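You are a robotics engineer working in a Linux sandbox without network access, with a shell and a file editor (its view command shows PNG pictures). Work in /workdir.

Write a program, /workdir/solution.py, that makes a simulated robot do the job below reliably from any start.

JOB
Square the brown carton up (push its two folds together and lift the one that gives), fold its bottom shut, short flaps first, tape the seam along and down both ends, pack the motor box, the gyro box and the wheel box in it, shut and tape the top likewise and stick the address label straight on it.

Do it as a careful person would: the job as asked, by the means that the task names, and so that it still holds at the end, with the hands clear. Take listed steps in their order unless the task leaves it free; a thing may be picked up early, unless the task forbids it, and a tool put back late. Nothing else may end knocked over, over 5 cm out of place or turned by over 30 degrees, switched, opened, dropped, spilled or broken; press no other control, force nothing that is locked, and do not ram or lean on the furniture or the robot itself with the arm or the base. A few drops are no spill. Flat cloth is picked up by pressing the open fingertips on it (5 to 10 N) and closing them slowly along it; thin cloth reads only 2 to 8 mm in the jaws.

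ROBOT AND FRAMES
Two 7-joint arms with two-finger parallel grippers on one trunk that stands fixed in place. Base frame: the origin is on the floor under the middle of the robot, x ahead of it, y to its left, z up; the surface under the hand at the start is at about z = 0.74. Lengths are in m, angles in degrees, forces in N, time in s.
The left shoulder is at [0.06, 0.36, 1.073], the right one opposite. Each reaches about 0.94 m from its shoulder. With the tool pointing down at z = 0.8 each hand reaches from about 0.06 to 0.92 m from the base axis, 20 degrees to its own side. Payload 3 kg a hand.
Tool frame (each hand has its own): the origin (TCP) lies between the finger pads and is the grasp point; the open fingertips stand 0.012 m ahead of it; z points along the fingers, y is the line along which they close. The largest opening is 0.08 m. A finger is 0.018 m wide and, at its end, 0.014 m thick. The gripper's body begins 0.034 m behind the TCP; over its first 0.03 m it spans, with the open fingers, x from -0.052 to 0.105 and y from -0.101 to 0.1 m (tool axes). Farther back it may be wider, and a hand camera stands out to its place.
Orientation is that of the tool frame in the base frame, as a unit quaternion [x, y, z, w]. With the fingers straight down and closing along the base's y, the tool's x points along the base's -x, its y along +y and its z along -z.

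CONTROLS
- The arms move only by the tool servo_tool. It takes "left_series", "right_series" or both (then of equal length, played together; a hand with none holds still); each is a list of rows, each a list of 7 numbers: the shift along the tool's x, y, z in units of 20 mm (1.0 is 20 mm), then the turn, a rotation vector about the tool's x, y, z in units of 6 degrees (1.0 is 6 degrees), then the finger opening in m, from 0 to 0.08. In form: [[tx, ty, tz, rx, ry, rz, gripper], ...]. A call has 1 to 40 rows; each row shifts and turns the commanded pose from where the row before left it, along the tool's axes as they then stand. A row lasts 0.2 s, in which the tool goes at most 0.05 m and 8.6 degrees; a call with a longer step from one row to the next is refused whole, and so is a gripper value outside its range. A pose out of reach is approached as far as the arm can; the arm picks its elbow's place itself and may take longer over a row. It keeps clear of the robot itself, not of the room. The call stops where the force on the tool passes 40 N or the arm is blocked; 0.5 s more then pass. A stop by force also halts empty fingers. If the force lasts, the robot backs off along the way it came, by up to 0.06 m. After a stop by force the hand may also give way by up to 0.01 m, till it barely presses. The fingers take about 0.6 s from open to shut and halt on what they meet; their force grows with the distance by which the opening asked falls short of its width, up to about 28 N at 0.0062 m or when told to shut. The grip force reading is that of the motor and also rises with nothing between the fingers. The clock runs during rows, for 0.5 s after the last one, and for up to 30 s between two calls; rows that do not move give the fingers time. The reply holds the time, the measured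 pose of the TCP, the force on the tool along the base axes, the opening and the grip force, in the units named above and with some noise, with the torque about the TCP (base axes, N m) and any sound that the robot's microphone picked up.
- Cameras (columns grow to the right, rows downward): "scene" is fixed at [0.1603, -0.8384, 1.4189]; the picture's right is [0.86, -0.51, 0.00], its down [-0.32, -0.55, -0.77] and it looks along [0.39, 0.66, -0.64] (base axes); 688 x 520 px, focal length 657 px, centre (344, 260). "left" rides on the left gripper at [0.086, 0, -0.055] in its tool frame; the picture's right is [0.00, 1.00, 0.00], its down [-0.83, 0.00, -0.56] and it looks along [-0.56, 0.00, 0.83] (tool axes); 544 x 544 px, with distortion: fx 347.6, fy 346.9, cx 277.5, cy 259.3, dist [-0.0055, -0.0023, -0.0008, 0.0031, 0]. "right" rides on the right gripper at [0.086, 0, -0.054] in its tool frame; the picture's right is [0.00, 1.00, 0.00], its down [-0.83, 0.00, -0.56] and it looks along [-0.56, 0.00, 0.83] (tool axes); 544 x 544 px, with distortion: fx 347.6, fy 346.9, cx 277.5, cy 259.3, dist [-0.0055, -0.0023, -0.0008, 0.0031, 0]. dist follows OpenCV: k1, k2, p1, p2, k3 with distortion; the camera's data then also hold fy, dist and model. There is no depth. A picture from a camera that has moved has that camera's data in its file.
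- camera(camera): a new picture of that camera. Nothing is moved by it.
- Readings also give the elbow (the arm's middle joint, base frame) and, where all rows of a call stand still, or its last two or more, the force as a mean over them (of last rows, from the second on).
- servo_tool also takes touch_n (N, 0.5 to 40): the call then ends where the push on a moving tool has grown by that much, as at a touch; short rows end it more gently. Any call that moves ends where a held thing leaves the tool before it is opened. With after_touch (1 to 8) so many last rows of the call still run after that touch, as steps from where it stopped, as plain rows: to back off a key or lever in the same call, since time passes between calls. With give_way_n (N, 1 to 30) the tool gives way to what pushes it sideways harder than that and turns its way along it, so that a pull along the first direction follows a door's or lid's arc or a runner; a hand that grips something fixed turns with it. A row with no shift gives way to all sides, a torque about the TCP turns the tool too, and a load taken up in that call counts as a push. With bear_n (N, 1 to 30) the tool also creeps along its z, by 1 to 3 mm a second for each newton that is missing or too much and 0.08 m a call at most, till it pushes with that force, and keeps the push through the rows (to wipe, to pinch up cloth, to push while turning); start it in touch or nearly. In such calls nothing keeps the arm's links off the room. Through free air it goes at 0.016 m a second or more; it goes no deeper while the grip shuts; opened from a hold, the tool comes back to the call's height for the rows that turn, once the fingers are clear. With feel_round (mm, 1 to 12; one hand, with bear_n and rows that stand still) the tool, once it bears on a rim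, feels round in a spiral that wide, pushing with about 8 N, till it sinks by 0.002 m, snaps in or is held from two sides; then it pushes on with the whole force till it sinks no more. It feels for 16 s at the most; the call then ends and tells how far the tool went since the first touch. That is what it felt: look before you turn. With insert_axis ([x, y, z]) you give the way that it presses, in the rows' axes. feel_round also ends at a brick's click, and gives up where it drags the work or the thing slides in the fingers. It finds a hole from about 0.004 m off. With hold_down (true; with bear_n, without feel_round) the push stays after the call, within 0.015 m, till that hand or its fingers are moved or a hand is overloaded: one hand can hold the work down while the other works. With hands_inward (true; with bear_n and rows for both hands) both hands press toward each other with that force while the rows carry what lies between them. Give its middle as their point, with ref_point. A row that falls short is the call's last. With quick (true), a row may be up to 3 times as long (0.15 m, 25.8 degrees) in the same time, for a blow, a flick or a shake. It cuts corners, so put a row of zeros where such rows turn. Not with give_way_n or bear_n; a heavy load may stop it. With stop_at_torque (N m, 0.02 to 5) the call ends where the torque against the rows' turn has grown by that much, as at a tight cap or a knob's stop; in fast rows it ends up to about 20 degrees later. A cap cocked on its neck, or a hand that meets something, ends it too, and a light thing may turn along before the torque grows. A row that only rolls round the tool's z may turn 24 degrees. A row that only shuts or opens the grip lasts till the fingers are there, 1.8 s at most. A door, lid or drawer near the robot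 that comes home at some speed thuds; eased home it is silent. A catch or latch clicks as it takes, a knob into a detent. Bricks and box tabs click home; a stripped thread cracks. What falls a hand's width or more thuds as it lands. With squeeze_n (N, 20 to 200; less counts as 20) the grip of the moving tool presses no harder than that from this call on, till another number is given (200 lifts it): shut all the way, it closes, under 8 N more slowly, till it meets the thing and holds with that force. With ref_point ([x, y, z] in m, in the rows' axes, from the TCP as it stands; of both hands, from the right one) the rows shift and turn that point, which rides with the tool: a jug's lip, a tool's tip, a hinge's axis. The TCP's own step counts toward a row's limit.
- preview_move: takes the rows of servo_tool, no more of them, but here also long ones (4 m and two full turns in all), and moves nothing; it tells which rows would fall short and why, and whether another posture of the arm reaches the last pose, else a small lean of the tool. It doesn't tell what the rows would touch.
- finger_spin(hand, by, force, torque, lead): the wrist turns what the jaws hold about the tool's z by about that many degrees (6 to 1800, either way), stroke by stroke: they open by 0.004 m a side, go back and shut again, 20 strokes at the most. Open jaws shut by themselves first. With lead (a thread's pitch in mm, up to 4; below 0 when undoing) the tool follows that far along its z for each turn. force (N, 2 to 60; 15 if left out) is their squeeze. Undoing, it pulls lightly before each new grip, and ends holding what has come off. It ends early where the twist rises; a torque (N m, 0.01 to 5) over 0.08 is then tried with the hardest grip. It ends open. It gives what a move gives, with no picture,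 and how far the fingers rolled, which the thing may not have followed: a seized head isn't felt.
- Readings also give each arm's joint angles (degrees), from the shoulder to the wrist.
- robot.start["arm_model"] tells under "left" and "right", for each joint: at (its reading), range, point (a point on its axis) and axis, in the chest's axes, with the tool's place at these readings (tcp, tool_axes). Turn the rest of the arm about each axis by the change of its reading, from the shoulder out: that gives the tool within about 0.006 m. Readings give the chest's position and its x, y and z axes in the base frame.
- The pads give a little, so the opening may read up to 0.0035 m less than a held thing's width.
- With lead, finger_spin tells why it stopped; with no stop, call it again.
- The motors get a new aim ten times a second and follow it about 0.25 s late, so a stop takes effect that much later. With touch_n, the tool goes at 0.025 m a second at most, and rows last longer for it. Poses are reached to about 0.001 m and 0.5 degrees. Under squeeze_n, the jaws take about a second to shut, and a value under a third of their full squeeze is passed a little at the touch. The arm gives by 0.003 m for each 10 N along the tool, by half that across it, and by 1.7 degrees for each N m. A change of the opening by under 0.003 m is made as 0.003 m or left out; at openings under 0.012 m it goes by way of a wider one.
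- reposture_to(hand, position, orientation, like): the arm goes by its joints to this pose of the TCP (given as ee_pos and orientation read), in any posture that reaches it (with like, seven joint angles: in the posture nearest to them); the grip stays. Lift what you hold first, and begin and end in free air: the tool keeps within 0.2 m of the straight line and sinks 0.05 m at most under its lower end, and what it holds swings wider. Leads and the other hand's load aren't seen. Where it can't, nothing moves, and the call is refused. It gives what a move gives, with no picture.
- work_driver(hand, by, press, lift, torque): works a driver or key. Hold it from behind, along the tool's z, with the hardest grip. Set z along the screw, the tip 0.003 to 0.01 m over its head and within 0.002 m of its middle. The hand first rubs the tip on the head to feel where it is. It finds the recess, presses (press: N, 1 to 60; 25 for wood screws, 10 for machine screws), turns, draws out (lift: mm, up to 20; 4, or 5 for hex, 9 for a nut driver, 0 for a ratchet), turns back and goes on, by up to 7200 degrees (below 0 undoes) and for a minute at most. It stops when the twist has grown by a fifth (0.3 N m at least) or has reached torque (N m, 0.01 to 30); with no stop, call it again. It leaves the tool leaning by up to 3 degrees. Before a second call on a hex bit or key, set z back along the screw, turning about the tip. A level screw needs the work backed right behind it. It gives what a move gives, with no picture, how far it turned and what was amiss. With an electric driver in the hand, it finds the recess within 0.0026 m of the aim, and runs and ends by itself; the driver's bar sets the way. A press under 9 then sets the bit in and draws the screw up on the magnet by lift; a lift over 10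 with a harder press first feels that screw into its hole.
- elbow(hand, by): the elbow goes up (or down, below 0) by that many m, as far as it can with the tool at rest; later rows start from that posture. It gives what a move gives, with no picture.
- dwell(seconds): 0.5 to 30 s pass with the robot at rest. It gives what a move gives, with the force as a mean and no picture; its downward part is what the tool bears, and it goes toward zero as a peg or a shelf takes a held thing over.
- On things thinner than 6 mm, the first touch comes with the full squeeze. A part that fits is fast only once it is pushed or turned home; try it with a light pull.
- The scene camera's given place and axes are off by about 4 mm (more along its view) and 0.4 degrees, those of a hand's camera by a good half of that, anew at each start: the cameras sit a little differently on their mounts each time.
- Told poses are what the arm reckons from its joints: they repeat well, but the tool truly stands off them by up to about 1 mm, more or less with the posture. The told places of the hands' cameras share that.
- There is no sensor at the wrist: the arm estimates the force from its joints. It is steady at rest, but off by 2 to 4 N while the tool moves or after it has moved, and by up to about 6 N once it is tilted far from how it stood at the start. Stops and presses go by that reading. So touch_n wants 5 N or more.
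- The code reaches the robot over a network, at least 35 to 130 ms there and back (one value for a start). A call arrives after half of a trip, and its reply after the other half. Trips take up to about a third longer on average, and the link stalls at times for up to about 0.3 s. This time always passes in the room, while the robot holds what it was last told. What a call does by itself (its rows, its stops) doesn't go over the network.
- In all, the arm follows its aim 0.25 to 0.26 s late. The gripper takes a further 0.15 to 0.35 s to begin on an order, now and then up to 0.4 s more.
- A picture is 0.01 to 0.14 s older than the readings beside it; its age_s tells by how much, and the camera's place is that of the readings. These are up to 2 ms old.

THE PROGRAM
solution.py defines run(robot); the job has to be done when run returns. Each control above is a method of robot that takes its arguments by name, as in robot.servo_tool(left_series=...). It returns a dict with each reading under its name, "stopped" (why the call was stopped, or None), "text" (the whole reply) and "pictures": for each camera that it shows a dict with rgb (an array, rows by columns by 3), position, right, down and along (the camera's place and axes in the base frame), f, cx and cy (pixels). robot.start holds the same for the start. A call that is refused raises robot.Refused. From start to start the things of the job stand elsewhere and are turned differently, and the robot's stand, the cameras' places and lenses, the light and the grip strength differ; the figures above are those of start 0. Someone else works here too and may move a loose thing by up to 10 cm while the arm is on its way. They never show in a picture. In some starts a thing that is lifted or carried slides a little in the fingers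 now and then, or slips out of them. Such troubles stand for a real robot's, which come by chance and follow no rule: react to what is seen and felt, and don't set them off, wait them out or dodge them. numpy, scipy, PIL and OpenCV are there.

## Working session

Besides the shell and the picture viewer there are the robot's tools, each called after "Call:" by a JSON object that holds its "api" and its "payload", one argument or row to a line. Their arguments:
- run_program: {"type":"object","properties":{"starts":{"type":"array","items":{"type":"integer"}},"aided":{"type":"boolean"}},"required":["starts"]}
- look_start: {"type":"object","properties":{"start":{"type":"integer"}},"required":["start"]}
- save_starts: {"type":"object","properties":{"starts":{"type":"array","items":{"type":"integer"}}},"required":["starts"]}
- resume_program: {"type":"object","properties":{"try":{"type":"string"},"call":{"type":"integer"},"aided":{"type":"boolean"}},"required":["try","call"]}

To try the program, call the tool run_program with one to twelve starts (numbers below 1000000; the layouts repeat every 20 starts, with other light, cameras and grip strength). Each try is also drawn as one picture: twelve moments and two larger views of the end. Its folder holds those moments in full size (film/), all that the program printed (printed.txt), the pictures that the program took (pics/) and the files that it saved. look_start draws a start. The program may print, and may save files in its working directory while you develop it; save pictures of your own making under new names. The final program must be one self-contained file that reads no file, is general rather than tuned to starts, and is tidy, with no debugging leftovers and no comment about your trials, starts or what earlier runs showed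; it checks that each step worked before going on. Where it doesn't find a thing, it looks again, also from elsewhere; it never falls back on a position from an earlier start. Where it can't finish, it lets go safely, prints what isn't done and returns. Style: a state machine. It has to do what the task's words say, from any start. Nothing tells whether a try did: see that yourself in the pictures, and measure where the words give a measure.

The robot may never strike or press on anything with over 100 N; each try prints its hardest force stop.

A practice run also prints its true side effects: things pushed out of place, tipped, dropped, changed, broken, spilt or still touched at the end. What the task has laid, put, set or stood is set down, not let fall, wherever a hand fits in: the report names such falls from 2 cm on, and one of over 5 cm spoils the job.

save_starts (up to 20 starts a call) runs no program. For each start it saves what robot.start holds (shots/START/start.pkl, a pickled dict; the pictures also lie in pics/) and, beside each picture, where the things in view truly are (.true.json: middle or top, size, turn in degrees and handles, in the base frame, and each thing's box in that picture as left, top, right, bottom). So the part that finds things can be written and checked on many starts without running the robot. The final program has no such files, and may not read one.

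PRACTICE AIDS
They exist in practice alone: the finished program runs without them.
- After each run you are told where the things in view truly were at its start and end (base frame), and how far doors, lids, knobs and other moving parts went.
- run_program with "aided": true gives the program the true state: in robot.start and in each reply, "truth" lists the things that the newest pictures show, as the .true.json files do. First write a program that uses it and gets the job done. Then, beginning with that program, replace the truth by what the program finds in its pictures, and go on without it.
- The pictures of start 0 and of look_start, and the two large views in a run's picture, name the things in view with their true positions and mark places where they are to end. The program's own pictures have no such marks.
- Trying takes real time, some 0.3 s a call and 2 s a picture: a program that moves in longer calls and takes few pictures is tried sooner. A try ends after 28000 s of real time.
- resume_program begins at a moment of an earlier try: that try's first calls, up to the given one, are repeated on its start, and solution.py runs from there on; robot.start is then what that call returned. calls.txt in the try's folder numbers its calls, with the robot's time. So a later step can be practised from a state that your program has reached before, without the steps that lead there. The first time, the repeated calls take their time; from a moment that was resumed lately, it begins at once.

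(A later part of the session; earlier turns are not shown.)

```bash
cd /workdir && sed -n 1931,2230p solution.py
```

```text
    def take_gun(self):
        arms, room = self.arms, self.room
        room.gun = self.see(RIGHT, GUN, room.gun)
        arms.travel({RIGHT: (room.gun @ GUN_GRIP).shifted(0.07 * Z)}, opening=GUN_OPENING)
        room.gun = find_again([self.picture(RIGHT)], GUN, room.gun)
        room.gun_away, self.fallback = True, self.put_gun_back
        with arms.undone_on_trouble():
            arms.move({RIGHT: [room.gun @ GUN_GRIP]}, step=0.01)
            arms.grip(RIGHT, 0, squeeze_n=FULL_SQUEEZE)
            expect(0.017 < arms.gap(RIGHT) < 0.027, "the tape gun was missed")
            arms.move({RIGHT: gun_raised(room.gun, GUN_GRIP)}, step=0.02)
        return self.tape

    def tape(self):
        arms, carton = self.arms, self.carton
        self.fallback = self.put_gun_back
        start = (LENGTH + BOARD + 0.03, LID + 0.06, 10)
        arms.travel({RIGHT: (carton @ gun_at(0.08, LID + 0.07, 0) @ GUN_GRIP).shifted(-0.18 * carton.R[:, 1])}, height=1.1)
        arms.move({RIGHT: [carton @ gun_at(*start) @ GUN_GRIP]}, step=0.03)
        grip = find_gun_grip(self.picture(RIGHT))
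        expect(grip.angle_to(GUN_GRIP) < 7, "the tape gun has tipped in the fingers")
        roller = Roller(arms, carton, grip, start)
        try:
            self.roll_tape_on(roller)
        finally:
            roller.leave()
        return self.put_gun_back

    def roll_tape_on(self, roller):
        """Up the far end, along the seam and down the near end, while the left hand holds the carton."""
        carton, end, top = self.carton, LENGTH + BOARD, LID
        roller.go((end + 0.028, top - TAIL, FAR_LEAN))
        roller.roll_on_wall(end + ROLLER_RADIUS, top - TAIL, top - 0.026, FAR_LEAN)
        roller.go((end + ROLLER_RADIUS, top - 0.003, 10, roller.lever + 2))
        roller.slid += CREEP * roller.lever
        roller.go((end + ROLLER_RADIUS, top, 12, 3), (end + 0.007, top + 0.013, 15))
        roller.climb(end - 0.009)
        roller.go((end - 0.013, top + 0.0065, 15))
        roller.bear(0.0042)
        roller.go((end - 0.075, top + 0.0065, 15))
        self.work(carton, [{LEFT: across_seam(0.05)}], step=0.015)
        way = [across_seam(0.05).shifted(0.1 * Y), beside_seam(0.04).shifted(0.04 * Y), beside_seam(0.01)]
        self.work(carton, [{LEFT: pose} for pose in way], opening=0.08)
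        self.work(carton, [{LEFT: beside_seam(-0.009)}], step=0.005)
        roller.go((-0.03, top + 0.007, -10), (-end + 0.025, top + 0.0055, -38), (-end + 0.012, top + 0.0055, -46))
        roller.bear(0.0046)
        roller.go((-end + 0.002, top + 0.0055, -50), (-end - 0.007, top + 0.009, -55), (-end - 0.017, top + 0.004, -55),
                  (-end - 0.015, top - 0.006, -55), (-end - 0.006, top - 0.01, -55, -1))
        roller.roll_on_wall(-end - 0.008, top - 0.018, top - TAIL + 0.004, -55)
        roller.cut()

    def put_gun_back(self):
        arms, gun = self.arms, self.room.gun
        if arms.holds(RIGHT):
            arms.travel({RIGHT: gun_raised(gun, GUN_GRIP)[-1]}, height=1.1)
            grip = find_gun_grip(self.picture(RIGHT)) if self.visit < 3 else GUN_GRIP
            way = gun_raised(gun, grip.shifted(-0.008 * X))[::-1]
            arms.move({RIGHT: way[:-2]}, step=0.012)
            arms.move({RIGHT: way[-2:]}, step=0.004, touch_n=15)
            arms.grip(RIGHT, GUN_OPENING)
            arms.shift([RIGHT], 0.08 * Z)
        self.flaps, self.fallback = dict.fromkeys(FLAPS, 90), self.find_gun
        arms.park([LEFT])
        find_again(self.look({RIGHT: above(gun(ROLL))}), GUN, gun, 0.03)
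        self.room.gun_away = False
        return self.check_tape

    def find_gun(self):
        """Looks for the gun that has slipped away, and brings it a step nearer to lying in its place."""
        room, shapes = self.room, {rest: fallen_gun_shape(rest) for rest in GUN_RESTS}
        rest, gun = self.search(GUN.name, shapes, (room.right - 0.15, 0))
        lies = gun @ GUN_RESTS[rest]
        if max(math.dist(lies(point), room.gun(point)) for point in (ORIGIN, ROLL)) < 0.035 and lies.angle_to(room.gun) < 20:
            room.gun, room.gun_away = lies, False
            return self.check_tape
        self.check(self.visit < 10, "the tape gun cannot be brought back", self.check_tape)
        shift = room.gun_hemmed_in(rest, gun, self.carton)
        if shift:
            self.drag_gun(shift)
        else:
            self.check(rest in LYING, "the tape gun is out of reach", self.check_tape)
            self.lift_gun(gun @ at_handle_end(rest))
            self.lay_gun_down()
        return self.find_gun

    def drag_gun(self, slide):
        arms, (_, way, touch, opening) = self.arms, slide
        self.reach(way[0].shifted(0.08 * Z), {RIGHT: touch}, opening=opening)
        self.work(way[0].shifted(0.025 * Z), [{RIGHT: touch}], step=0.01)
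        self.work(way[0].shifted(-0.015 * Z), [{RIGHT: touch}], step=0.0015, touch_n=6)
        pressing = way[0].inverse() @ arms.aim[RIGHT].shifted(-0.002 * Z)
        self.carry(way[:1] + between(way), {RIGHT: pressing}, step=0.009, bear_n=10)
        arms.settle([RIGHT])

    def lift_gun(self, hand):
        """Lifts the gun by the end of its handle, so that it swings down between the fingers and hangs above the carton."""
        arms = self.arms
        arms.travel({RIGHT: hand.shifted(0.1 * Z)}, opening=GUN_OPENING)
        arms.move({RIGHT: [hand]}, step=0.01)
        arms.grip(RIGHT, 0, squeeze_n=LIGHT_SQUEEZE)
        expect(arms.holds(RIGHT), "the tape gun was missed")
        rises = 0.2, self.carton.p[2] + 0.4 - hand.p[2]
        arms.move({RIGHT: [within_reach(RIGHT, hand.shifted(rise * Z)) for rise in rises]}, step=0.015)

    def lay_gun_down(self):
        """Swings the hanging gun's nose forward, sets it on the table and lowers the handle into its place."""
        arms, home, shifts = self.arms, self.room.gun, laying_down()
        ahead = -shifts[-1][0]
        swing = [within_reach(RIGHT, home @ over_handle_end(ahead, 0.31, lean)) for lean in (30, 55, 30, 0)]
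        arms.travel({RIGHT: swing[-1]}, height=arms.aim[RIGHT].p[2])
        arms.move({RIGHT: swing}, turn=5)
        self.work(home, [{RIGHT: over_handle_end(ahead, 0.2, 0)}], touch_n=6)
        rise = arms.aim[RIGHT].p[2] - home.p[2]
        way = [over_handle_end(ahead + x, rise + z, 0) for x, _, z in shifts] + [over_handle_end(0, 0.003, 12)]
        self.work(home, [{RIGHT: pose} for pose in way], step=0.01)
        arms.grip(RIGHT, GUN_OPENING)

    def check_tape(self):
        carton = self.see_carton()
        taped = any(is_taped([view for viewpoints in facing_ends(carton, attempt) for view in self.look(viewpoints)], carton)
                    for attempt in range(3))
        shut = min(self.flaps.values()) > 70
        self.check(taped and shut, "the tape does not hold the seam from end to end", self.hold_shut)
        self.done.add(f"tape the {self.end}")
        return self.turn_over if self.end == "bottom" else self.take_label

    # -- states: packing

    def turn_over(self):
        arms = self.arms
        carton = self.see_carton() if self.visit > 1 else self.carton
        upright, goal = carton @ twist(Y, 180), self.room.bench("top").way[0].shifted(ON_BOTTOM * Z)
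        lifted, high = carton.shifted(0.1 * Z), place(0.53, -0.17, 0.985, 10)
        arms.park()
        arms.reposture(LEFT, upright.shifted(0.17 * Z) @ side_clamp(-25, 0.05)[LEFT], WRIST_ACROSS)
        self.reach(upright.shifted(0.07 * Z), side_clamp(-30, 0.04), opening=0.06, height=0)
        with arms.undone_on_trouble():
            self.work(upright, [side_clamp(-45, 0.02)], step=0.02)
            self.work(upright, [side_clamp(-45, -0.006)], step=0.004)
            self.carry([pose @ twist(Y, 180) for pose in (lifted, high)], side_clamp(-45, -0.006), step=0.015)
            self.check_clamp()
            self.work(high @ twist(Y, 180), [side_clamp(lean, -0.006) for lean in span(-45, -1, 5)])
            self.carry([high @ twist(Y, angle) for angle in span(-180, 0, 6)], side_clamp(-1, -0.006))
            self.work(high, [side_clamp(lean, -0.006) for lean in span(0, 30, 5)])
            self.check_clamp()
            self.carry([goal.shifted(rise * Z) for rise in (0.13, 0.02)], side_clamp(30, -0.006), step=0.015)
            self.work(goal, [side_clamp(30, -0.006)], step=0.004)
        self.carton, self.flaps, self.end, self.fallback = goal, dict.fromkeys(FLAPS, 0), "top", self.splay
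        self.work(goal, [side_clamp(30, 0.02)], step=0.006)
        self.work(goal.shifted(0.16 * Z), [side_clamp(30, 0.06)])
        arms.park()
        return self.splay

    def splay(self):
        """Bends the long top flaps outward, so that a hand fits between them."""
        arms, carton = self.arms, self.see_carton()
        arms.park()
        self.reach(carton, in_long_flaps(16, 0.05), opening=0.06)
        with arms.undone_on_trouble():
            self.work(carton, [in_long_flaps(16)], step=0.01)
            self.work(carton, [in_long_flaps(angle) for angle in span(16, -85, 6)])
        arms.dwell(5)
        self.flaps.update(left=-47, right=-47)
        self.work(carton, [in_long_flaps(angle) for angle in span(-85, -15, 10)] + [in_long_flaps(-15, 0.07)])
        return self.pack

    def pack(self):
        arms, room, carton = self.arms, self.room, self.see_carton()
        self.check(max(self.flaps["left"], self.flaps["right"]) < -25, "a long flap did not stay open", self.splay)
        name = next(iter(room.boxes))
        size, shape, self.fallback = room.sizes[name], room.box_shape(name), self.find_box
        end = min(self.stacks, key=lambda end: max(self.stacks[end] + size[2], STACK))
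        arms.park()
        room.boxes[name] = self.see(LEFT, shape, room.boxes[name])
        shift = self.visit <= 3 and room.box_hemmed_in(name, carton)
        if shift:
            self.shift_box(name, shift)
        arms.travel({LEFT: room.grasp(name, carton)[0].shifted(0.06 * Z)}, opening=size[1] + GRASP_SLACK)
        room.boxes[name] = find_again([self.picture(LEFT)], shape, room.boxes[name])
        hand, clear = room.grasp(name, carton)
        body = (hand.inverse() @ room.boxes[name])(corners(-size / 2, size / 2))
        with arms.undone_on_trouble():
            arms.move({LEFT: [hand.shifted(0.03 * Z), hand]}, step=0.012)
            arms.grip(LEFT, 0, squeeze_n=BOX_SQUEEZE)
            self.check_width(name, arms.gap(LEFT) + 0.002)
            if clear < SCANT / 2:
                carton, _ = find_carton(self.look({RIGHT: from_the_right(carton)}), carton, self.flaps)
                arms.park([RIGHT])
            arms.travel({LEFT: carton @ in_carton(end, 0.17)}, height=0.96)
            slipped = find_slip(self.picture(LEFT), name, body, [X, Z])(body)
            slid, sunk = (slipped - body)[:, 0].mean(), slipped[:, 2].max() - body[:, 2].max()
            expect(abs(slid) < 0.016 and sunk < 0.02, f"the {name} has slid in the fingers")
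            spot, top = carton @ place(end * np.clip(slid, -0.008, 0.008), 0, 0), FLOOR + self.stacks[end] + size[2]
            self.work(spot, [{LEFT: in_carton(end, max(0.06, top + 0.04))}], step=0.02)
            self.work(spot, [{LEFT: in_carton(end, max(top + max(sunk - 0.005, 0), 0.002))}], step=0.005, touch_n=15)
            expect(arms.aim[LEFT].p[2] - carton.p[2] < SHORT_HINGE + sunk, f"the {name} does not go in")
        arms.grip(LEFT, size[1] + 0.006)
        self.work(spot, [{LEFT: in_carton(end, 0.16)}], step=0.02)
        lies = (carton @ in_carton(end, top + 0.004))(body)
        expect(self.picture(LEFT).shows(name, lies), f"the {name} is not in the carton")
        return self.packed(name, end, size[2])

    def check_width(self, name, felt):
        """A miss may show that the box rests on another face: the jaws shut above it, or feel what seemed its height."""
        length, width, height = self.room.sizes[name]
        if abs(felt - width) > 0.005:
            if height > width:
                self.room.sizes[name], self.fallback = BOXES[name], self.pack
            elif abs(felt - height) < 0.003:
                self.room.sizes[name], self.fallback = vec(length, height, width), self.pack
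            raise Trouble(f"the {name} was missed")

    def packed(self, name, end, height):
        del self.room.boxes[name]
        self.stacks[end] += height
        self.done.add(f"pack the {name}")
        return self.pack if self.room.boxes else self.fold_short_flaps

    def find_box(self):
        """Looks for the box that is due; if it has slipped away, it may lie in the carton or on another of its faces."""
        room, carton = self.room, self.see_carton()
        name = next(iter(room.boxes))
        self.arms.park([LEFT])
        with suppress(Unseen):
            return self.packed(name, find_in_carton(self.look({RIGHT: above(carton.p)}), name, carton), STACK)
        sizes = [vec(*np.delete(BOXES[name], up), BOXES[name][up]) for up in range(3)]
        shapes = {up: box_shape(name, size) for up, size in enumerate(sizes)}
        up, room.boxes[name] = self.search(name, shapes, (room.gun.p[1] + 0.1, room.left))
        room.sizes[name] = sizes[up]
        return self.pack

    # -- states: the label

    def take_label(self):
        arms, room = self.arms, self.room
        arms.park()
        room.feeder = self.see(LEFT, FEEDER, room.feeder)
        label = find_label([self.picture(LEFT)], room.feeder)
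        farthest = (-0.09, 0.2), (-0.08, 0.05), (-0.07, 0.01), (-0.025, 0.01), (-0.02, 0.1)
        arms.begin(LEFT, [label @ on_label(x, z, 36) for x, z in farthest], POINTING_AHEAD[min(self.visit - 1, 2):])
        self.work(label, [{LEFT: on_label(-0.075, 0.05, 38)}], opening=0.06)
        close = find_label([self.picture(LEFT)], room.feeder)
        expect(apart(label, close) < 0.012, "the label has moved")
        label = label.blend(close, 0.5)
        with arms.undone_on_trouble():
            self.work(label, [{LEFT: on_label(-0.065, 0.018, 38)}], step=0.015)
            self.work(label, [{LEFT: on_label(-0.031, 0.018, 38)}], step=0.006)
        arms.grip(LEFT, 0)
        self.work(label, [{LEFT: on_label(-0.028, 0.045, 38)}, {LEFT: on_label(-0.02, 0.09, 38)}], step=0.006)
        expect(not self.picture(LEFT).shows("white", label(LABEL / 2 + 0.015 * X)), "the label stayed on the feeder")
        return self.stick_label

    def stick_label(self):
        """Lays the label's free end on the lid."""
        spot = self.carton @ LABEL_ON_CARTON
        self.reach(spot, {LEFT: on_label(-0.011, 0.09, 42)}, height=1.0)
        way = ((-0.011, 0.063, 42), (-0.021, 0.05, 45), (-0.028, 0.035, 49), (-0.0314, 0.021, 52))
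        self.work(spot, [{LEFT: on_label(*stop)} for stop in way], step=0.004)
        return self.release_label

    def release_label(self):
        """Holds the label's free end down with the right hand while the left lets go."""
        arms, spot = self.arms, self.carton @ LABEL_ON_CARTON
        arms.travel({RIGHT: spot @ label_press(0.06, 0.05, 35)}, opening=0.02, height=1.0)
        self.work(spot, [{RIGHT: label_press(0.03, 0.012, 35)}], step=0.01)
        self.work(spot, [{RIGHT: label_press(0.03, -0.004, 35)}], step=0.004)
        arms.grip(LEFT, 0.008)
        self.fallback = self.press_label
        self.work(spot, [{LEFT: on_label(-0.045, 0.024, 52)}, {LEFT: on_label(-0.07, 0.03, 52)}], step=0.004)
        way = on_label(-0.085, 0.05, 52).shifted(0.05 * Y), on_label(-0.085, 0.1, 52).shifted(0.17 * Y)
        self.work(spot, [{LEFT: pose} for pose in way], step=0.02)
        self.work(spot, [{RIGHT: label_press(0.03, 0.03, 35)}], step=0.01)
        return self.press_label

    def press_label(self):
        spot = self.carton @ LABEL_ON_CARTON
        self.arms.park([LEFT])
        self.reach(spot, {RIGHT: label_press(0.033, 0.03)}, opening=0.02, height=0)
        for x in (0.033, 0.011, -0.011, -0.033):
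            self.work(spot, [{RIGHT: label_press(x, z)} for z in (0.012, -0.0035, -0.0035, 0.012)], step=0.004)
        self.arms.park()
        return self.check_label

    def check_label(self):
        spot = self.see_carton() @ LABEL_ON_CARTON
        self.arms.park([LEFT])
        self.fallback = self.take_label
        label = self.seek(lambda attempt: {RIGHT: above(spot.p, attempt)},
                          lambda views: fit_shape(views, STUCK_LABEL, [spot.p], spot.yaw + span(-90, 90, 6)))
        self.check(abs(wrap(label.yaw - spot.yaw, 180)) < 8, "the label is crooked", None)
        self.done.add("stick the label on")
        return None


def run(robot):
    Job(robot).run()
```

```bash
cd /workdir && cp solution.py versions/v3_candidate.py && cp -r src src_v3 && md5sum solution.py && cat dev/ends.py
```

```text
a722a75ddc28e22bd1da5307c8c61afe  solution.py
import sys,glob,cv2,numpy as np
rows=[]
for d in sorted(glob.glob('/workdir/runs/%s_*'%sys.argv[1])):
    P=sorted(glob.glob(d+'/pics/*.png')); ims=[cv2.imread(p) for p in P[-3:]]
    ims=[cv2.resize(im[20:400,82:462],(250,250),interpolation=cv2.INTER_AREA) for im in ims]
    r=np.hstack(ims); cv2.putText(r,d.split('start')[1],(4,18),0,0.6,(0,255,255),2); rows.append(r)
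if len(rows)%2: rows.append(np.zeros_like(rows[0]))
cv2.imwrite('/workdir/tmp/m.png',np.vstack([np.hstack(rows[i:i+2]) for i in range(0,len(rows),2)]))
```

Call:
{"api": "run_program", "payload": {
  "starts": [251,252,253,254,255,256,257,258,259,260,261,262],
  "aided": false
}}

```text
start 251: the program ran to its end; ended at 970 s after 443 calls; force stops 0; side effects: none; picture: runs/142_start251/film.png
truly, at the start (base frame, m): brown carton middle [0.424, -0.123, 0.742], turned -90.0 degrees; motor box middle [0.583, -0.055, 0.758], turned -111.0 degrees; brown carton inside top [0.385, -0.123, 0.811], turned -90.0 degrees; gyro box middle [0.323, 0.13, 0.753], turned 126.0 degrees; wheel box middle [0.467, 0.164, 0.755], turned 139.0 degrees; address label middle [0.547, 0.08, 0.815], turned -90.0 degrees; label feeder middle [0.585, 0.08, 0.777], turned -90.0 degrees; carton leaflet middle [0.818, -0.21, 0.873], turned -90.0 degrees; brown carton back top flap middle [0.503, -0.257, 0.75], turned to 0.0 degrees (shut 90.0, open 0.0); brown carton right top flap middle [0.499, -0.285, 0.744], turned to -0.0 degrees (shut 90.0, open 0.0); brown carton back wall middle [0.424, -0.257, 0.75], turned to 178.0 degrees (shut 90.0, open 0.0); brown carton right wall middle [0.424, -0.285, 0.744], turned to 2.0 degrees (shut 90.0, open 0.0); red tape gun middle [0.453, -0.476, 0.769], turned 2.0 degrees; brown carton front top flap middle [0.503, -0.123, 0.742], turned to 0.0 degrees (shut 90.0, open 0.0); brown carton left top flap middle [0.499, -0.095, 0.748], turned to 0.0 degrees (shut 90.0, open 0.0); brown carton back bottom flap middle [0.345, -0.257, 0.75], turned to 0.0 degrees (shut 90.0, open 0.0)
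truly, at the end (base frame, m): brown carton middle [0.482, -0.129, 0.786], turned 14.0 degrees; address label middle [0.488, -0.166, 0.833], turned -75.0 degrees; red tape gun middle [0.466, -0.472, 0.769], turned 3.0 degrees; new propeller middle [0.449, -0.61, 0.765], turned 0.0 degrees; label feeder middle [0.585, 0.08, 0.777], turned -90.0 degrees; thick washer middle [0.354, -0.702, 0.751], turned 90.0 degrees; brown carton back top flap middle [0.511, -0.229, 0.831], turned to 89.9 degrees (shut 90.0, open 0.0); brown carton back wall middle [0.52, -0.263, 0.786], turned to 91.5 degrees (shut 90.0, open 0.0); brown carton left top flap middle [0.44, -0.211, 0.827], turned to 89.8 degrees (shut 90.0, open 0.0); knurled nut middle [0.354, -0.754, 0.753], turned 90.0 degrees; brown carton left wall middle [0.407, -0.22, 0.786], turned to 88.5 degrees (shut 90.0, open 0.0); spinner cone middle [0.354, -0.814, 0.771], turned 90.0 degrees; brown carton front top flap middle [0.491, -0.163, 0.831], turned to 90.2 degrees (shut 90.0, open 0.0); brown carton right top flap middle [0.562, -0.181, 0.827], turned to 89.8 degrees (shut 90.0, open 0.0)
truly, parts that move: brown carton back top flap turns from 90 (shut) to 0 (open) degrees: 0 at the start, -85.3 to 90.4 on the way, 89.9 at the end; brown carton right top flap turns from 90 (shut) to 0 (open) degrees: -0 at the start, -0 to 103.6 on the way, 89.8 at the end; brown carton back wall turns from 90 (shut) to 0 (open) degrees: 178 at the start, 46.4 to 178 on the way, 91.5 at the end; brown carton right wall turns from 90 (shut) to 0 (open) degrees: 2 at the start, 2 to 133.6 on the way, 88.5 at the end; brown carton front top flap turns from 90 (shut) to 0 (open) degrees: 0 at the start, -84 to 90.4 on the way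, 90.2 at the end; brown carton left top flap turns from 90 (shut) to 0 (open) degrees: 0 at the start, 0 to 100.1 on the way, 89.8 at the end; brown carton back bottom flap turns from 90 (shut) to 0 (open) degrees: 0 at the start, -1.6 to 90.4 on the way, 90 at the end; brown carton right bottom flap turns from 90 (shut) to 0 (open) degrees: -0 at the start, -0 to 151.8 on the way, 89.7 at the end
The job is done.

start 252: the program ran to its end; ended at 1000 s after 447 calls; force stops 0; side effects: none; picture: runs/142_start252/film.png
truly, at the start (base frame, m): brown carton middle [0.401, -0.149, 0.742], turned -94.0 degrees; motor box middle [0.374, 0.034, 0.758], turned 130.0 degrees; brown carton inside top [0.362, -0.146, 0.811], turned -94.0 degrees; gyro box middle [0.375, 0.146, 0.753], turned 137.0 degrees; wheel box middle [0.479, 0.035, 0.755], turned -137.0 degrees; address label middle [0.621, 0.048, 0.815], turned -94.0 degrees; brown carton back top flap middle [0.47, -0.29, 0.75], turned to 0.0 degrees (shut 90.0, open 0.0); brown carton right top flap middle [0.464, -0.317, 0.744], turned to -0.0 degrees (shut 90.0, open 0.0); red tape gun middle [0.551, -0.476, 0.769], turned -9.0 degrees; brown carton back wall middle [0.391, -0.284, 0.75], turned to 178.0 degrees (shut 90.0, open 0.0); brown carton right wall middle [0.389, -0.312, 0.744], turned to 2.0 degrees (shut 90.0, open 0.0); brown carton front top flap middle [0.48, -0.155, 0.742], turned to 0.0 degrees (shut 90.0, open 0.0); brown carton left top flap middle [0.478, -0.127, 0.748], turned to 0.0 degrees (shut 90.0, open 0.0); label feeder middle [0.659, 0.045, 0.777], turned -94.0 degrees; brown carton back bottom flap middle [0.312, -0.278, 0.75], turned to 0.0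 degrees (shut 90.0, open 0.0); brown carton right bottom flap middle [0.314, -0.306, 0.744], turned to -0.0 degrees (shut 90.0, open 0.0)
truly, at the end (base frame, m): brown carton middle [0.474, -0.085, 0.786], turned 19.0 degrees; address label middle [0.493, -0.119, 0.833], turned -70.0 degrees; new propeller middle [0.499, -0.61, 0.765], turned 0.0 degrees; red tape gun middle [0.564, -0.478, 0.769], turned -11.0 degrees; thick washer middle [0.404, -0.702, 0.751], turned 90.0 degrees; knurled nut middle [0.404, -0.754, 0.753], turned 90.0 degrees; label feeder middle [0.659, 0.045, 0.777], turned -94.0 degrees; brown carton back top flap middle [0.511, -0.182, 0.831], turned to 89.9 degrees (shut 90.0, open 0.0); spinner cone middle [0.404, -0.814, 0.771], turned 90.0 degrees; brown carton back wall middle [0.523, -0.215, 0.786], turned to 91.4 degrees (shut 90.0, open 0.0); brown carton left top flap middle [0.439, -0.17, 0.827], turned to 89.9 degrees (shut 90.0, open 0.0); brown carton front top flap middle [0.485, -0.118, 0.831], turned to 90.3 degrees (shut 90.0, open 0.0); brown carton left wall middle [0.407, -0.182, 0.786], turned to 88.6 degrees (shut 90.0, open 0.0)
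truly, parts that move: brown carton back top flap turns from 90 (shut) to 0 (open) degrees: 0 at the start, -85.3 to 90.4 on the way, 89.9 at the end; brown carton right top flap turns from 90 (shut) to 0 (open) degrees: -0 at the start, -0 to 103.1 on the way, 89.9 at the end; brown carton back wall turns from 90 (shut) to 0 (open) degrees: 178 at the start, 45.7 to 178 on the way, 91.4 at the end; brown carton right wall turns from 90 (shut) to 0 (open) degrees: 2 at the start, 2 to 134.3 on the way, 88.6 at the end; brown carton front top flap turns from 90 (shut) to 0 (open) degrees: 0 at the start, -84.4 to 90.4 on the way, 90.3 at the end; brown carton left top flap turns from 90 (shut) to 0 (open) degrees: 0 at the start, 0 to 101.3 on the way, 89.9 at the end; brown carton back bottom flap turns from 90 (shut) to 0 (open) degrees: 0 at the start, -1.6 to 90.5 on the way, 90 at the end; brown carton right bottom flap turns from 90 (shut) to 0 (open) degrees: -0 at the start, -0 to 152.2 on the way, 89.7 at the end
The job is done.

start 253: the program ran to its end; ended at 1295 s after 633 calls; force stops 1, the hardest at 40 N; side effects: none; picture: runs/142_start253/film.png
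truly, at the start (base frame, m): brown carton middle [0.519, -0.193, 0.742], turned -117.0 degrees; motor box middle [0.322, -0.079, 0.758], turned -124.0 degrees; brown carton inside top [0.485, -0.175, 0.811], turned -117.0 degrees; gyro box middle [0.306, 0.072, 0.753], turned 11.0 degrees; wheel box middle [0.467, 0.066, 0.755], turned -70.0 degrees; address label middle [0.584, 0.052, 0.815], turned -103.0 degrees; label feeder middle [0.621, 0.043, 0.777], turned -103.0 degrees; brown carton back top flap middle [0.528, -0.349, 0.75], turned to 0.0 degrees (shut 90.0, open 0.0); red tape gun middle [0.49, -0.524, 0.769], turned -9.0 degrees; brown carton back wall middle [0.457, -0.313, 0.75], turned to 178.0 degrees (shut 90.0, open 0.0); carton leaflet middle [0.803, -0.317, 0.873], turned -92.0 degrees; brown carton front top flap middle [0.59, -0.229, 0.742], turned to 0.0 degrees (shut 90.0, open 0.0); brown carton left top flap middle [0.599, -0.203, 0.748], turned to 0.0 degrees (shut 90.0, open 0.0); brown carton back bottom flap middle [0.387, -0.276, 0.75], turned to 0.0 degrees (shut 90.0, open 0.0); brown carton left wall middle [0.532, -0.168, 0.748], turned to 2.0 degrees (shut 90.0, open 0.0); brown carton left bottom flap middle [0.465, -0.134, 0.748], turned to 0.0 degrees (shut 90.0, open 0.0)
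truly, at the end (base frame, m): brown carton middle [0.45, -0.107, 0.786], turned 24.0 degrees; address label middle [0.476, -0.137, 0.833], turned -65.0 degrees; red tape gun middle [0.51, -0.525, 0.769], turned -7.0 degrees; new propeller middle [0.449, -0.66, 0.765], turned 0.0 degrees; label feeder middle [0.621, 0.043, 0.777], turned -103.0 degrees; brown carton back top flap middle [0.495, -0.201, 0.831], turned to 89.9 degrees (shut 90.0, open 0.0); thick washer middle [0.354, -0.752, 0.751], turned 90.0 degrees; brown carton left top flap middle [0.422, -0.194, 0.827], turned to 89.9 degrees (shut 90.0, open 0.0); brown carton back wall middle [0.509, -0.233, 0.786], turned to 91.3 degrees (shut 90.0, open 0.0); yellow video lead middle [0.63, 0.425, 0.743]; brown carton left wall middle [0.391, -0.209, 0.786], turned to 88.7 degrees (shut 90.0, open 0.0); knurled nut middle [0.354, -0.804, 0.753], turned 90.0 degrees
truly, parts that move: brown carton back top flap turns from 90 (shut) to 0 (open) degrees: 0 at the start, -84.8 to 90.4 on the way, 89.9 at the end; brown carton back wall turns from 90 (shut) to 0 (open) degrees: 178 at the start, 46.1 to 178 on the way, 91.3 at the end; brown carton front top flap turns from 90 (shut) to 0 (open) degrees: 0 at the start, -85.1 to 90.4 on the way, 90.3 at the end; brown carton left top flap turns from 90 (shut) to 0 (open) degrees: 0 at the start, 0 to 103.8 on the way, 89.9 at the end; brown carton back bottom flap turns from 90 (shut) to 0 (open) degrees: 0 at the start, -1.6 to 90.4 on the way, 90 at the end; brown carton left wall turns from 90 (shut) to 0 (open) degrees: 2 at the start, 2 to 133.9 on the way, 88.7 at the end; brown carton left bottom flap turns from 90 (shut) to 0 (open) degrees: 0 at the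 start, 0 to 155.7 on the way, 89.7 at the end; brown carton front bottom flap turns from 90 (shut) to 0 (open) degrees: 0 at the start, 0 to 90.4 on the way, 90 at the end
tape: a thing has slipped out of the fingers
put_gun_back: the tape gun was not found
find_gun: the tape gun was not found
find_gun: a move was stopped in row 3 (right hand): the force on the tool passed its limit at 40 N
check_tape: the tape does not hold the seam from end to end
The job is done.

start 254: the program ran to its end; ended at 1024 s after 452 calls; force stops 0; side effects: none; picture: runs/142_start254/film.png
truly, at the start (base frame, m): motor box middle [0.435, 0.248, 0.758], turned -165.0 degrees; brown carton inside top [0.415, -0.038, 0.811], turned -111.0 degrees; gyro box middle [0.339, 0.238, 0.753], turned 61.0 degrees; wheel box middle [0.358, 0.141, 0.755], turned 167.0 degrees; address label middle [0.562, 0.187, 0.815], turned -53.0 degrees; carton leaflet middle [0.79, -0.147, 0.873], turned -86.0 degrees; label feeder middle [0.592, 0.21, 0.777], turned -53.0 degrees; brown carton front top flap middle [0.525, -0.081, 0.742], turned to 0.0 degrees (shut 90.0, open 0.0); brown carton left top flap middle [0.531, -0.054, 0.748], turned to 0.0 degrees (shut 90.0, open 0.0); brown carton back top flap middle [0.475, -0.206, 0.75], turned to 0.0 degrees (shut 90.0, open 0.0); brown carton right top flap middle [0.462, -0.231, 0.744], turned to -0.0 degrees (shut 90.0, open 0.0); red tape gun middle [0.471, -0.362, 0.769], turned -7.0 degrees; brown carton left wall middle [0.461, -0.026, 0.748], turned to 2.0 degrees (shut 90.0, open 0.0); brown carton back wall middle [0.402, -0.178, 0.75], turned to 178.0 degrees (shut 90.0, open 0.0); yellow video lead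 middle [0.63, 0.575, 0.743]; brown carton right wall middle [0.392, -0.203, 0.744], turned to 2.0 degrees (shut 90.0, open 0.0)
truly, at the end (base frame, m): brown carton middle [0.442, -0.023, 0.786], turned 23.0 degrees; address label middle [0.463, -0.056, 0.833], turned -66.0 degrees; new propeller middle [0.449, -0.51, 0.765], turned 0.0 degrees; label feeder middle [0.593, 0.21, 0.777], turned -52.0 degrees; thick washer middle [0.354, -0.602, 0.751], turned 90.0 degrees; red tape gun middle [0.473, -0.361, 0.769], turned -6.0 degrees; knurled nut middle [0.354, -0.654, 0.753], turned 90.0 degrees; spinner cone middle [0.354, -0.714, 0.771], turned 90.0 degrees; brown carton front top flap middle [0.456, -0.055, 0.831], turned to 90.2 degrees (shut 90.0, open 0.0); brown carton right top flap middle [0.529, -0.063, 0.827], turned to 89.9 degrees (shut 90.0, open 0.0); brown carton right wall middle [0.56, -0.049, 0.786], turned to 88.6 degrees (shut 90.0, open 0.0); broken propeller middle [0.671, -0.673, 0.745], turned -82.0 degrees; brown carton left top flap middle [0.413, -0.11, 0.827], turned to 89.9 degrees (shut 90.0, open 0.0); brown carton back top flap middle [0.486, -0.118, 0.831], turned to 89.9 degrees (shut 90.0, open 0.0)
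truly, parts that move: brown carton front top flap turns from 90 (shut) to 0 (open) degrees: 0 at the start, -83.6 to 90.4 on the way, 90.2 at the end; brown carton left top flap turns from 90 (shut) to 0 (open) degrees: 0 at the start, 0 to 101.1 on the way, 89.9 at the end; brown carton back top flap turns from 90 (shut) to 0 (open) degrees: 0 at the start, -83.8 to 90.4 on the way, 89.9 at the end; brown carton right top flap turns from 90 (shut) to 0 (open) degrees: -0 at the start, -0 to 102 on the way, 89.9 at the end; brown carton left wall turns from 90 (shut) to 0 (open) degrees: 2 at the start, 2 to 133.6 on the way, 88.6 at the end; brown carton back wall turns from 90 (shut) to 0 (open) degrees: 178 at the start, 46.4 to 178 on the way, 91.4 at the end; brown carton right wall turns from 90 (shut) to 0 (open) degrees: 2 at the start, 2 to 133.6 on the way, 88.6 at the end; brown carton left bottom flap turns from 90 (shut) to 0 (open) degrees: 0 at the start, 0 to 156.2 on the way, 89.7 at the end
The job is done.

start 255: the program ran to its end; ended at 1028 s after 458 calls; force stops 0; side effects: none; picture: runs/142_start255/film.png
truly, at the start (base frame, m): motor box middle [0.341, 0.057, 0.758], turned 18.0 degrees; brown carton inside top [0.289, -0.104, 0.811], turned -88.0 degrees; gyro box middle [0.36, 0.184, 0.753], turned 96.0 degrees; wheel box middle [0.457, 0.165, 0.755], turned -121.0 degrees; address label middle [0.566, 0.121, 0.815], turned -72.0 degrees; carton leaflet middle [0.786, -0.199, 0.873], turned -81.0 degrees; label feeder middle [0.602, 0.133, 0.777], turned -72.0 degrees; red tape gun middle [0.454, -0.432, 0.769], turned -7.0 degrees; brown carton back top flap middle [0.412, -0.234, 0.75], turned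 to 0.0 degrees (shut 90.0, open 0.0); brown carton right top flap middle [0.409, -0.262, 0.744], turned to -0.0 degrees (shut 90.0, open 0.0); yellow video lead middle [0.63, 0.525, 0.743]; yellow video plug middle [0.747, 0.502, 0.746], turned -90.0 degrees; brown carton back wall middle [0.333, -0.237, 0.75], turned to 178.0 degrees (shut 90.0, open 0.0); brown carton right wall middle [0.334, -0.265, 0.744], turned to 2.0 degrees (shut 90.0, open 0.0); brown carton front top flap middle [0.407, -0.1, 0.742], turned to 0.0 degrees (shut 90.0, open 0.0); yellow video plug middle [0.747, 0.548, 0.746], turned -90.0 degrees
truly, at the end (base frame, m): brown carton middle [0.448, -0.081, 0.786], turned 16.0 degrees; address label middle [0.461, -0.114, 0.833], turned -73.0 degrees; new propeller middle [0.449, -0.56, 0.765], turned 0.0 degrees; red tape gun middle [0.442, -0.43, 0.769], turned -6.0 degrees; label feeder middle [0.602, 0.132, 0.777], turned -73.0 degrees; thick washer middle [0.354, -0.652, 0.751], turned 90.0 degrees; knurled nut middle [0.354, -0.704, 0.753], turned 90.0 degrees; spinner cone middle [0.354, -0.764, 0.771], turned 90.0 degrees; brown carton back top flap middle [0.48, -0.18, 0.831], turned to 89.9 degrees (shut 90.0, open 0.0); brown carton back wall middle [0.49, -0.213, 0.786], turned to 91.4 degrees (shut 90.0, open 0.0); brown carton front top flap middle [0.458, -0.114, 0.831], turned to 90.2 degrees (shut 90.0, open 0.0); brown carton left top flap middle [0.409, -0.163, 0.827], turned to 89.9 degrees (shut 90.0, open 0.0)
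truly, parts that move: brown carton back top flap turns from 90 (shut) to 0 (open) degrees: 0 at the start, -83.6 to 90.4 on the way, 89.9 at the end; brown carton right top flap turns from 90 (shut) to 0 (open) degrees: -0 at the start, -0 to 101.6 on the way, 89.9 at the end; brown carton back wall turns from 90 (shut) to 0 (open) degrees: 178 at the start, 46.3 to 178 on the way, 91.4 at the end; brown carton right wall turns from 90 (shut) to 0 (open) degrees: 2 at the start, 2 to 133.7 on the way, 88.6 at the end; brown carton front top flap turns from 90 (shut) to 0 (open) degrees: 0 at the start, -83.9 to 90.4 on the way, 90.2 at the end; brown carton left top flap turns from 90 (shut) to 0 (open) degrees: 0 at the start, 0 to 103.7 on the way, 89.9 at the end; brown carton left wall turns from 90 (shut) to 0 (open) degrees: 2 at the start, 2 to 133.7 on the way, 88.6 at the end; brown carton left bottom flap turns from 90 (shut) to 0 (open) degrees: 0 at the start, 0 to 155.9 on the way, 89.7 at the end
The job is done.

start 256: the program ran to its end; ended at 1010 s after 454 calls; force stops 0; side effects: none; picture: runs/142_start256/film.png
truly, at the start (base frame, m): brown carton middle [0.467, -0.186, 0.742], turned -1.0 degrees; motor box middle [0.39, 0.089, 0.758], turned 152.0 degrees; brown carton inside top [0.466, -0.225, 0.811], turned -1.0 degrees; gyro box middle [0.466, 0.177, 0.753], turned -90.0 degrees; wheel box middle [0.505, 0.01, 0.755], turned 76.0 degrees; address label middle [0.616, 0.101, 0.815], turned -107.0 degrees; brown carton left bottom flap middle [0.437, -0.26, 0.748], turned to 0.0 degrees (shut 90.0, open 0.0); brown carton left wall middle [0.439, -0.185, 0.748], turned to 2.0 degrees (shut 90.0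, open 0.0); brown carton front bottom flap middle [0.465, -0.265, 0.742], turned to 0.0 degrees (shut 90.0, open 0.0); brown carton left top flap middle [0.441, -0.11, 0.748], turned to 0.0 degrees (shut 90.0, open 0.0); brown carton front top flap middle [0.469, -0.107, 0.742], turned to 0.0 degrees (shut 90.0, open 0.0); brown carton back bottom flap middle [0.6, -0.268, 0.75], turned to 0.0 degrees (shut 90.0, open 0.0); brown carton back wall middle [0.602, -0.189, 0.75], turned to 178.0 degrees (shut 90.0, open 0.0); label feeder middle [0.652, 0.09, 0.777], turned -107.0 degrees; brown carton back top flap middle [0.604, -0.11, 0.75], turned to 0.0 degrees (shut 90.0, open 0.0); red tape gun middle [0.534, -0.424, 0.769], turned -6.0 degrees
truly, at the end (base frame, m): brown carton middle [0.485, -0.077, 0.786], turned 20.0 degrees; address label middle [0.503, -0.107, 0.833], turned -70.0 degrees; new propeller middle [0.499, -0.56, 0.765], turned 0.0 degrees; red tape gun middle [0.528, -0.421, 0.769], turned -5.0 degrees; thick washer middle [0.404, -0.652, 0.751], turned 90.0 degrees; knurled nut middle [0.404, -0.704, 0.753], turned 90.0 degrees; spinner cone middle [0.404, -0.764, 0.771], turned 90.0 degrees; label feeder middle [0.652, 0.09, 0.777], turned -107.0 degrees; brown carton front top flap middle [0.496, -0.109, 0.831], turned to 90.3 degrees (shut 90.0, open 0.0); brown carton back top flap middle [0.523, -0.174, 0.831], turned to 89.9 degrees (shut 90.0, open 0.0); brown carton left top flap middle [0.451, -0.162, 0.827], turned to 89.9 degrees (shut 90.0, open 0.0); brown carton back wall middle [0.535, -0.206, 0.786], turned to 91.5 degrees (shut 90.0, open 0.0)
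truly, parts that move: brown carton left bottom flap turns from 90 (shut) to 0 (open) degrees: 0 at the start, 0 to 156.3 on the way, 89.7 at the end; brown carton left wall turns from 90 (shut) to 0 (open) degrees: 2 at the start, 2 to 134.1 on the way, 88.5 at the end; brown carton front bottom flap turns from 90 (shut) to 0 (open) degrees: 0 at the start, 0 to 90.5 on the way, 90 at the end; brown carton left top flap turns from 90 (shut) to 0 (open) degrees: 0 at the start, 0 to 101.2 on the way, 89.9 at the end; brown carton front top flap turns from 90 (shut) to 0 (open) degrees: 0 at the start, -84.2 to 90.4 on the way, 90.3 at the end; brown carton back bottom flap turns from 90 (shut) to 0 (open) degrees: 0 at the start, -1.5 to 90.4 on the way, 90 at the end; brown carton back wall turns from 90 (shut) to 0 (open) degrees: 178 at the start, 45.9 to 178 on the way, 91.5 at the end; brown carton back top flap turns from 90 (shut) to 0 (open) degrees: 0 at the start, -85 to 90.4 on the way, 89.9 at the end
stick_label: a thing has slipped out of the fingers
The job is done.

start 257: the program ran to its end; ended at 1169 s after 528 calls; force stops 3, the hardest at 40 N; side effects: none; picture: runs/142_start257/film.png
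truly, at the start (base frame, m): brown carton middle [0.572, -0.144, 0.742], turned -89.0 degrees; motor box middle [0.391, -0.056, 0.758], turned -91.0 degrees; brown carton inside top [0.534, -0.144, 0.811], turned -89.0 degrees; gyro box middle [0.469, 0.01, 0.753], turned 58.0 degrees; wheel box middle [0.56, 0.103, 0.755], turned 12.0 degrees; address label middle [0.691, 0.046, 0.815], turned -107.0 degrees; label feeder middle [0.728, 0.035, 0.777], turned -107.0 degrees; brown carton back wall middle [0.574, -0.279, 0.75], turned to 178.0 degrees (shut 90.0, open 0.0); red tape gun middle [0.545, -0.435, 0.769], turned -11.0 degrees; brown carton back bottom flap middle [0.495, -0.28, 0.75], turned to 0.0 degrees (shut 90.0, open 0.0); brown carton right bottom flap middle [0.5, -0.308, 0.744], turned to -0.0 degrees (shut 90.0, open 0.0); brown carton back top flap middle [0.653, -0.278, 0.75], turned to 0.0 degrees (shut 90.0, open 0.0); brown carton right top flap middle [0.65, -0.305, 0.744], turned to -0.0 degrees (shut 90.0, open 0.0); brown carton left wall middle [0.572, -0.116, 0.748], turned to 2.0 degrees (shut 90.0, open 0.0); brown carton left bottom flap middle [0.497, -0.117, 0.748], turned to 0.0 degrees (shut 90.0, open 0.0); brown carton left top flap middle [0.647, -0.115, 0.748], turned to 0.0 degrees (shut 90.0, open 0.0)
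truly, at the end (base frame, m): brown carton middle [0.539, -0.103, 0.786], turned 17.0 degrees; address label middle [0.549, -0.138, 0.833], turned -72.0 degrees; red tape gun middle [0.544, -0.434, 0.769], turned -16.0 degrees; new propeller middle [0.549, -0.66, 0.765], turned 0.0 degrees; thick washer middle [0.454, -0.752, 0.751], turned 90.0 degrees; brown carton left top flap middle [0.501, -0.186, 0.827], turned to 89.8 degrees (shut 90.0, open 0.0); brown carton back top flap middle [0.572, -0.201, 0.831], turned to 89.9 degrees (shut 90.0, open 0.0); knurled nut middle [0.454, -0.804, 0.753], turned 90.0 degrees; brown carton back wall middle [0.583, -0.234, 0.786], turned to 91.5 degrees (shut 90.0, open 0.0); brown carton left wall middle [0.468, -0.197, 0.786], turned to 88.5 degrees (shut 90.0, open 0.0)
truly, parts that move: brown carton back wall turns from 90 (shut) to 0 (open) degrees: 178 at the start, 45.4 to 178 on the way, 91.5 at the end; brown carton back bottom flap turns from 90 (shut) to 0 (open) degrees: 0 at the start, -1.6 to 90.4 on the way, 90 at the end; brown carton right bottom flap turns from 90 (shut) to 0 (open) degrees: -0 at the start, -0 to 152.7 on the way, 89.7 at the end; brown carton back top flap turns from 90 (shut) to 0 (open) degrees: 0 at the start, -84.3 to 90.4 on the way, 89.9 at the end; brown carton right top flap turns from 90 (shut) to 0 (open) degrees: -0 at the start, -0 to 101.9 on the way, 89.8 at the end; brown carton left wall turns from 90 (shut) to 0 (open) degrees: 2 at the start, 2 to 134.6 on the way, 88.5 at the end; brown carton left bottom flap turns from 90 (shut) to 0 (open) degrees: 0 at the start, 0 to 156.2 on the way, 89.7 at the end; brown carton left top flap turns from 90 (shut) to 0 (open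) degrees: 0 at the start, 0 to 97.7 on the way, 89.8 at the end
The job is done.

start 258: the program ran to its end; ended at 957 s after 430 calls; force stops 0; side effects: none; picture: runs/142_start258/film.png
truly, at the start (base frame, m): brown carton middle [0.499, -0.193, 0.742], turned -116.0 degrees; motor box middle [0.344, 0.009, 0.758], turned -91.0 degrees; brown carton inside top [0.464, -0.176, 0.811], turned -116.0 degrees; gyro box middle [0.353, -0.082, 0.753], turned 95.0 degrees; wheel box middle [0.433, 0.055, 0.755], turned -95.0 degrees; address label middle [0.635, 0.001, 0.815], turned -68.0 degrees; label feeder middle [0.67, 0.015, 0.777], turned -68.0 degrees; brown carton back wall middle [0.44, -0.314, 0.75], turned to 178.0 degrees (shut 90.0, open 0.0); brown carton back bottom flap middle [0.369, -0.28, 0.75], turned to 0.0 degrees (shut 90.0, open 0.0); brown carton back top flap middle [0.511, -0.349, 0.75], turned to 0.0 degrees (shut 90.0, open 0.0); brown carton right wall middle [0.428, -0.339, 0.744], turned to 2.0 degrees (shut 90.0, open 0.0); brown carton left wall middle [0.511, -0.168, 0.748], turned to 2.0 degrees (shut 90.0, open 0.0); brown carton right bottom flap middle [0.36, -0.307, 0.744], turned to -0.0 degrees (shut 90.0, open 0.0); brown carton right top flap middle [0.496, -0.372, 0.744], turned to -0.0 degrees (shut 90.0, open 0.0); brown carton front bottom flap middle [0.427, -0.159, 0.742], turned to 0.0 degrees (shut 90.0, open 0.0); brown carton left bottom flap middle [0.443, -0.135, 0.748], turned to 0.0 degrees (shut 90.0, open 0.0)
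truly, at the end (base frame, m): brown carton middle [0.479, -0.16, 0.786], turned 17.0 degrees; address label middle [0.493, -0.193, 0.833], turned -73.0 degrees; red tape gun middle [0.558, -0.513, 0.769], turned -4.0 degrees; new propeller middle [0.499, -0.66, 0.765], turned 0.0 degrees; brown carton back top flap middle [0.513, -0.259, 0.831], turned to 89.9 degrees (shut 90.0, open 0.0); brown carton left top flap middle [0.441, -0.243, 0.827], turned to 89.8 degrees (shut 90.0, open 0.0); brown carton back wall middle [0.523, -0.291, 0.786], turned to 91.5 degrees (shut 90.0, open 0.0); brown carton left wall middle [0.408, -0.254, 0.786], turned to 88.5 degrees (shut 90.0, open 0.0); thick washer middle [0.404, -0.752, 0.751], turned 90.0 degrees; brown carton front top flap middle [0.489, -0.193, 0.831], turned to 90.2 degrees (shut 90.0, open 0.0); brown carton right top flap middle [0.561, -0.208, 0.827], turned to 89.8 degrees (shut 90.0, open 0.0); knurled nut middle [0.404, -0.804, 0.753], turned 90.0 degrees; label feeder middle [0.67, 0.015, 0.777], turned -68.0 degrees
truly, parts that move: brown carton back wall turns from 90 (shut) to 0 (open) degrees: 178 at the start, 46.3 to 178 on the way, 91.5 at the end; brown carton back bottom flap turns from 90 (shut) to 0 (open) degrees: 0 at the start, -1.5 to 90.4 on the way, 90 at the end; brown carton back top flap turns from 90 (shut) to 0 (open) degrees: 0 at the start, -85.3 to 90.4 on the way, 89.9 at the end; brown carton right wall turns from 90 (shut) to 0 (open) degrees: 2 at the start, 2 to 133.7 on the way, 88.5 at the end; brown carton left wall turns from 90 (shut) to 0 (open) degrees: 2 at the start, 2 to 133.7 on the way, 88.5 at the end; brown carton right bottom flap turns from 90 (shut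) to 0 (open) degrees: -0 at the start, -0 to 153 on the way, 89.7 at the end; brown carton right top flap turns from 90 (shut) to 0 (open) degrees: -0 at the start, -0 to 112.9 on the way, 89.8 at the end; brown carton front bottom flap turns from 90 (shut) to 0 (open) degrees: 0 at the start, 0 to 90.5 on the way, 90 at the end
The job is done.

start 259: the program ran to its end; ended at 1005 s after 455 calls; force stops 2, the hardest at 40 N; side effects: none; picture: runs/142_start259/film.png
truly, at the start (base frame, m): motor box middle [0.37, 0.043, 0.758], turned 42.0 degrees; brown carton inside top [0.478, -0.194, 0.811], turned -22.0 degrees; gyro box middle [0.385, 0.213, 0.753], turned 41.0 degrees; wheel box middle [0.511, 0.178, 0.755], turned -134.0 degrees; address label middle [0.553, 0.053, 0.815], turned -109.0 degrees; label feeder middle [0.589, 0.04, 0.777], turned -109.0 degrees; brown carton back bottom flap middle [0.588, -0.283, 0.75], turned to 0.0 degrees (shut 90.0, open 0.0); brown carton back wall middle [0.618, -0.21, 0.75], turned to 178.0 degrees (shut 90.0, open 0.0); brown carton right bottom flap middle [0.615, -0.29, 0.744], turned to -0.0 degrees (shut 90.0, open 0.0); red tape gun middle [0.548, -0.417, 0.769], turned 18.0 degrees; brown carton back top flap middle [0.648, -0.136, 0.75], turned to 0.0 degrees (shut 90.0, open 0.0); carton leaflet middle [0.866, -0.115, 0.873], turned -85.0 degrees; brown carton front bottom flap middle [0.463, -0.232, 0.742], turned to 0.0 degrees (shut 90.0, open 0.0); brown carton left bottom flap middle [0.439, -0.218, 0.748], turned to 0.0 degrees (shut 90.0, open 0.0); brown carton left wall middle [0.467, -0.148, 0.748], turned to 2.0 degrees (shut 90.0, open 0.0); brown carton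 front top flap middle [0.523, -0.085, 0.742], turned to 0.0 degrees (shut 90.0, open 0.0)
truly, at the end (base frame, m): brown carton middle [0.435, -0.09, 0.786], turned 29.0 degrees; address label middle [0.451, -0.122, 0.833], turned -60.0 degrees; new propeller middle [0.499, -0.56, 0.765], turned 0.0 degrees; red tape gun middle [0.538, -0.42, 0.769], turned 19.0 degrees; thick washer middle [0.404, -0.652, 0.751], turned 90.0 degrees; knurled nut middle [0.404, -0.704, 0.753], turned 90.0 degrees; label feeder middle [0.589, 0.04, 0.777], turned -109.0 degrees; spinner cone middle [0.404, -0.764, 0.771], turned 90.0 degrees; brown carton back top flap middle [0.488, -0.179, 0.831], turned to 89.9 degrees (shut 90.0, open 0.0); brown carton left top flap middle [0.414, -0.179, 0.827], turned to 89.9 degrees (shut 90.0, open 0.0); brown carton back wall middle [0.504, -0.21, 0.786], turned to 91.4 degrees (shut 90.0, open 0.0); brown carton front top flap middle [0.451, -0.12, 0.831], turned to 90.2 degrees (shut 90.0, open 0.0); brown carton left wall middle [0.385, -0.196, 0.786], turned to 88.6 degrees (shut 90.0, open 0.0); brown carton right top flap middle [0.524, -0.12, 0.827], turned to 89.9 degrees (shut 90.0, open 0.0)
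truly, parts that move: brown carton back bottom flap turns from 90 (shut) to 0 (open) degrees: 0 at the start, -1.5 to 90.4 on the way, 90 at the end; brown carton back wall turns from 90 (shut) to 0 (open) degrees: 178 at the start, 46.4 to 178 on the way, 91.4 at the end; brown carton right bottom flap turns from 90 (shut) to 0 (open) degrees: -0 at the start, -0 to 153.3 on the way, 89.7 at the end; brown carton back top flap turns from 90 (shut) to 0 (open) degrees: 0 at the start, -84.1 to 90.4 on the way, 89.9 at the end; brown carton front bottom flap turns from 90 (shut) to 0 (open) degrees: 0 at the start, 0 to 90.5 on the way, 90 at the end; brown carton left bottom flap turns from 90 (shut) to 0 (open) degrees: 0 at the start, 0 to 156.4 on the way, 89.7 at the end; brown carton left wall turns from 90 (shut) to 0 (open) degrees: 2 at the start, 2 to 133.6 on the way, 88.6 at the end; brown carton front top flap turns from 90 (shut) to 0 (open) degrees: 0 at the start, -85 to 90.4 on the way, 90.2 at the end
The job is done.

start 260: the program ran to its end; ended at 991 s after 461 calls; force stops 1, the hardest at 40 N; side effects: none; picture: runs/142_start260/film.png
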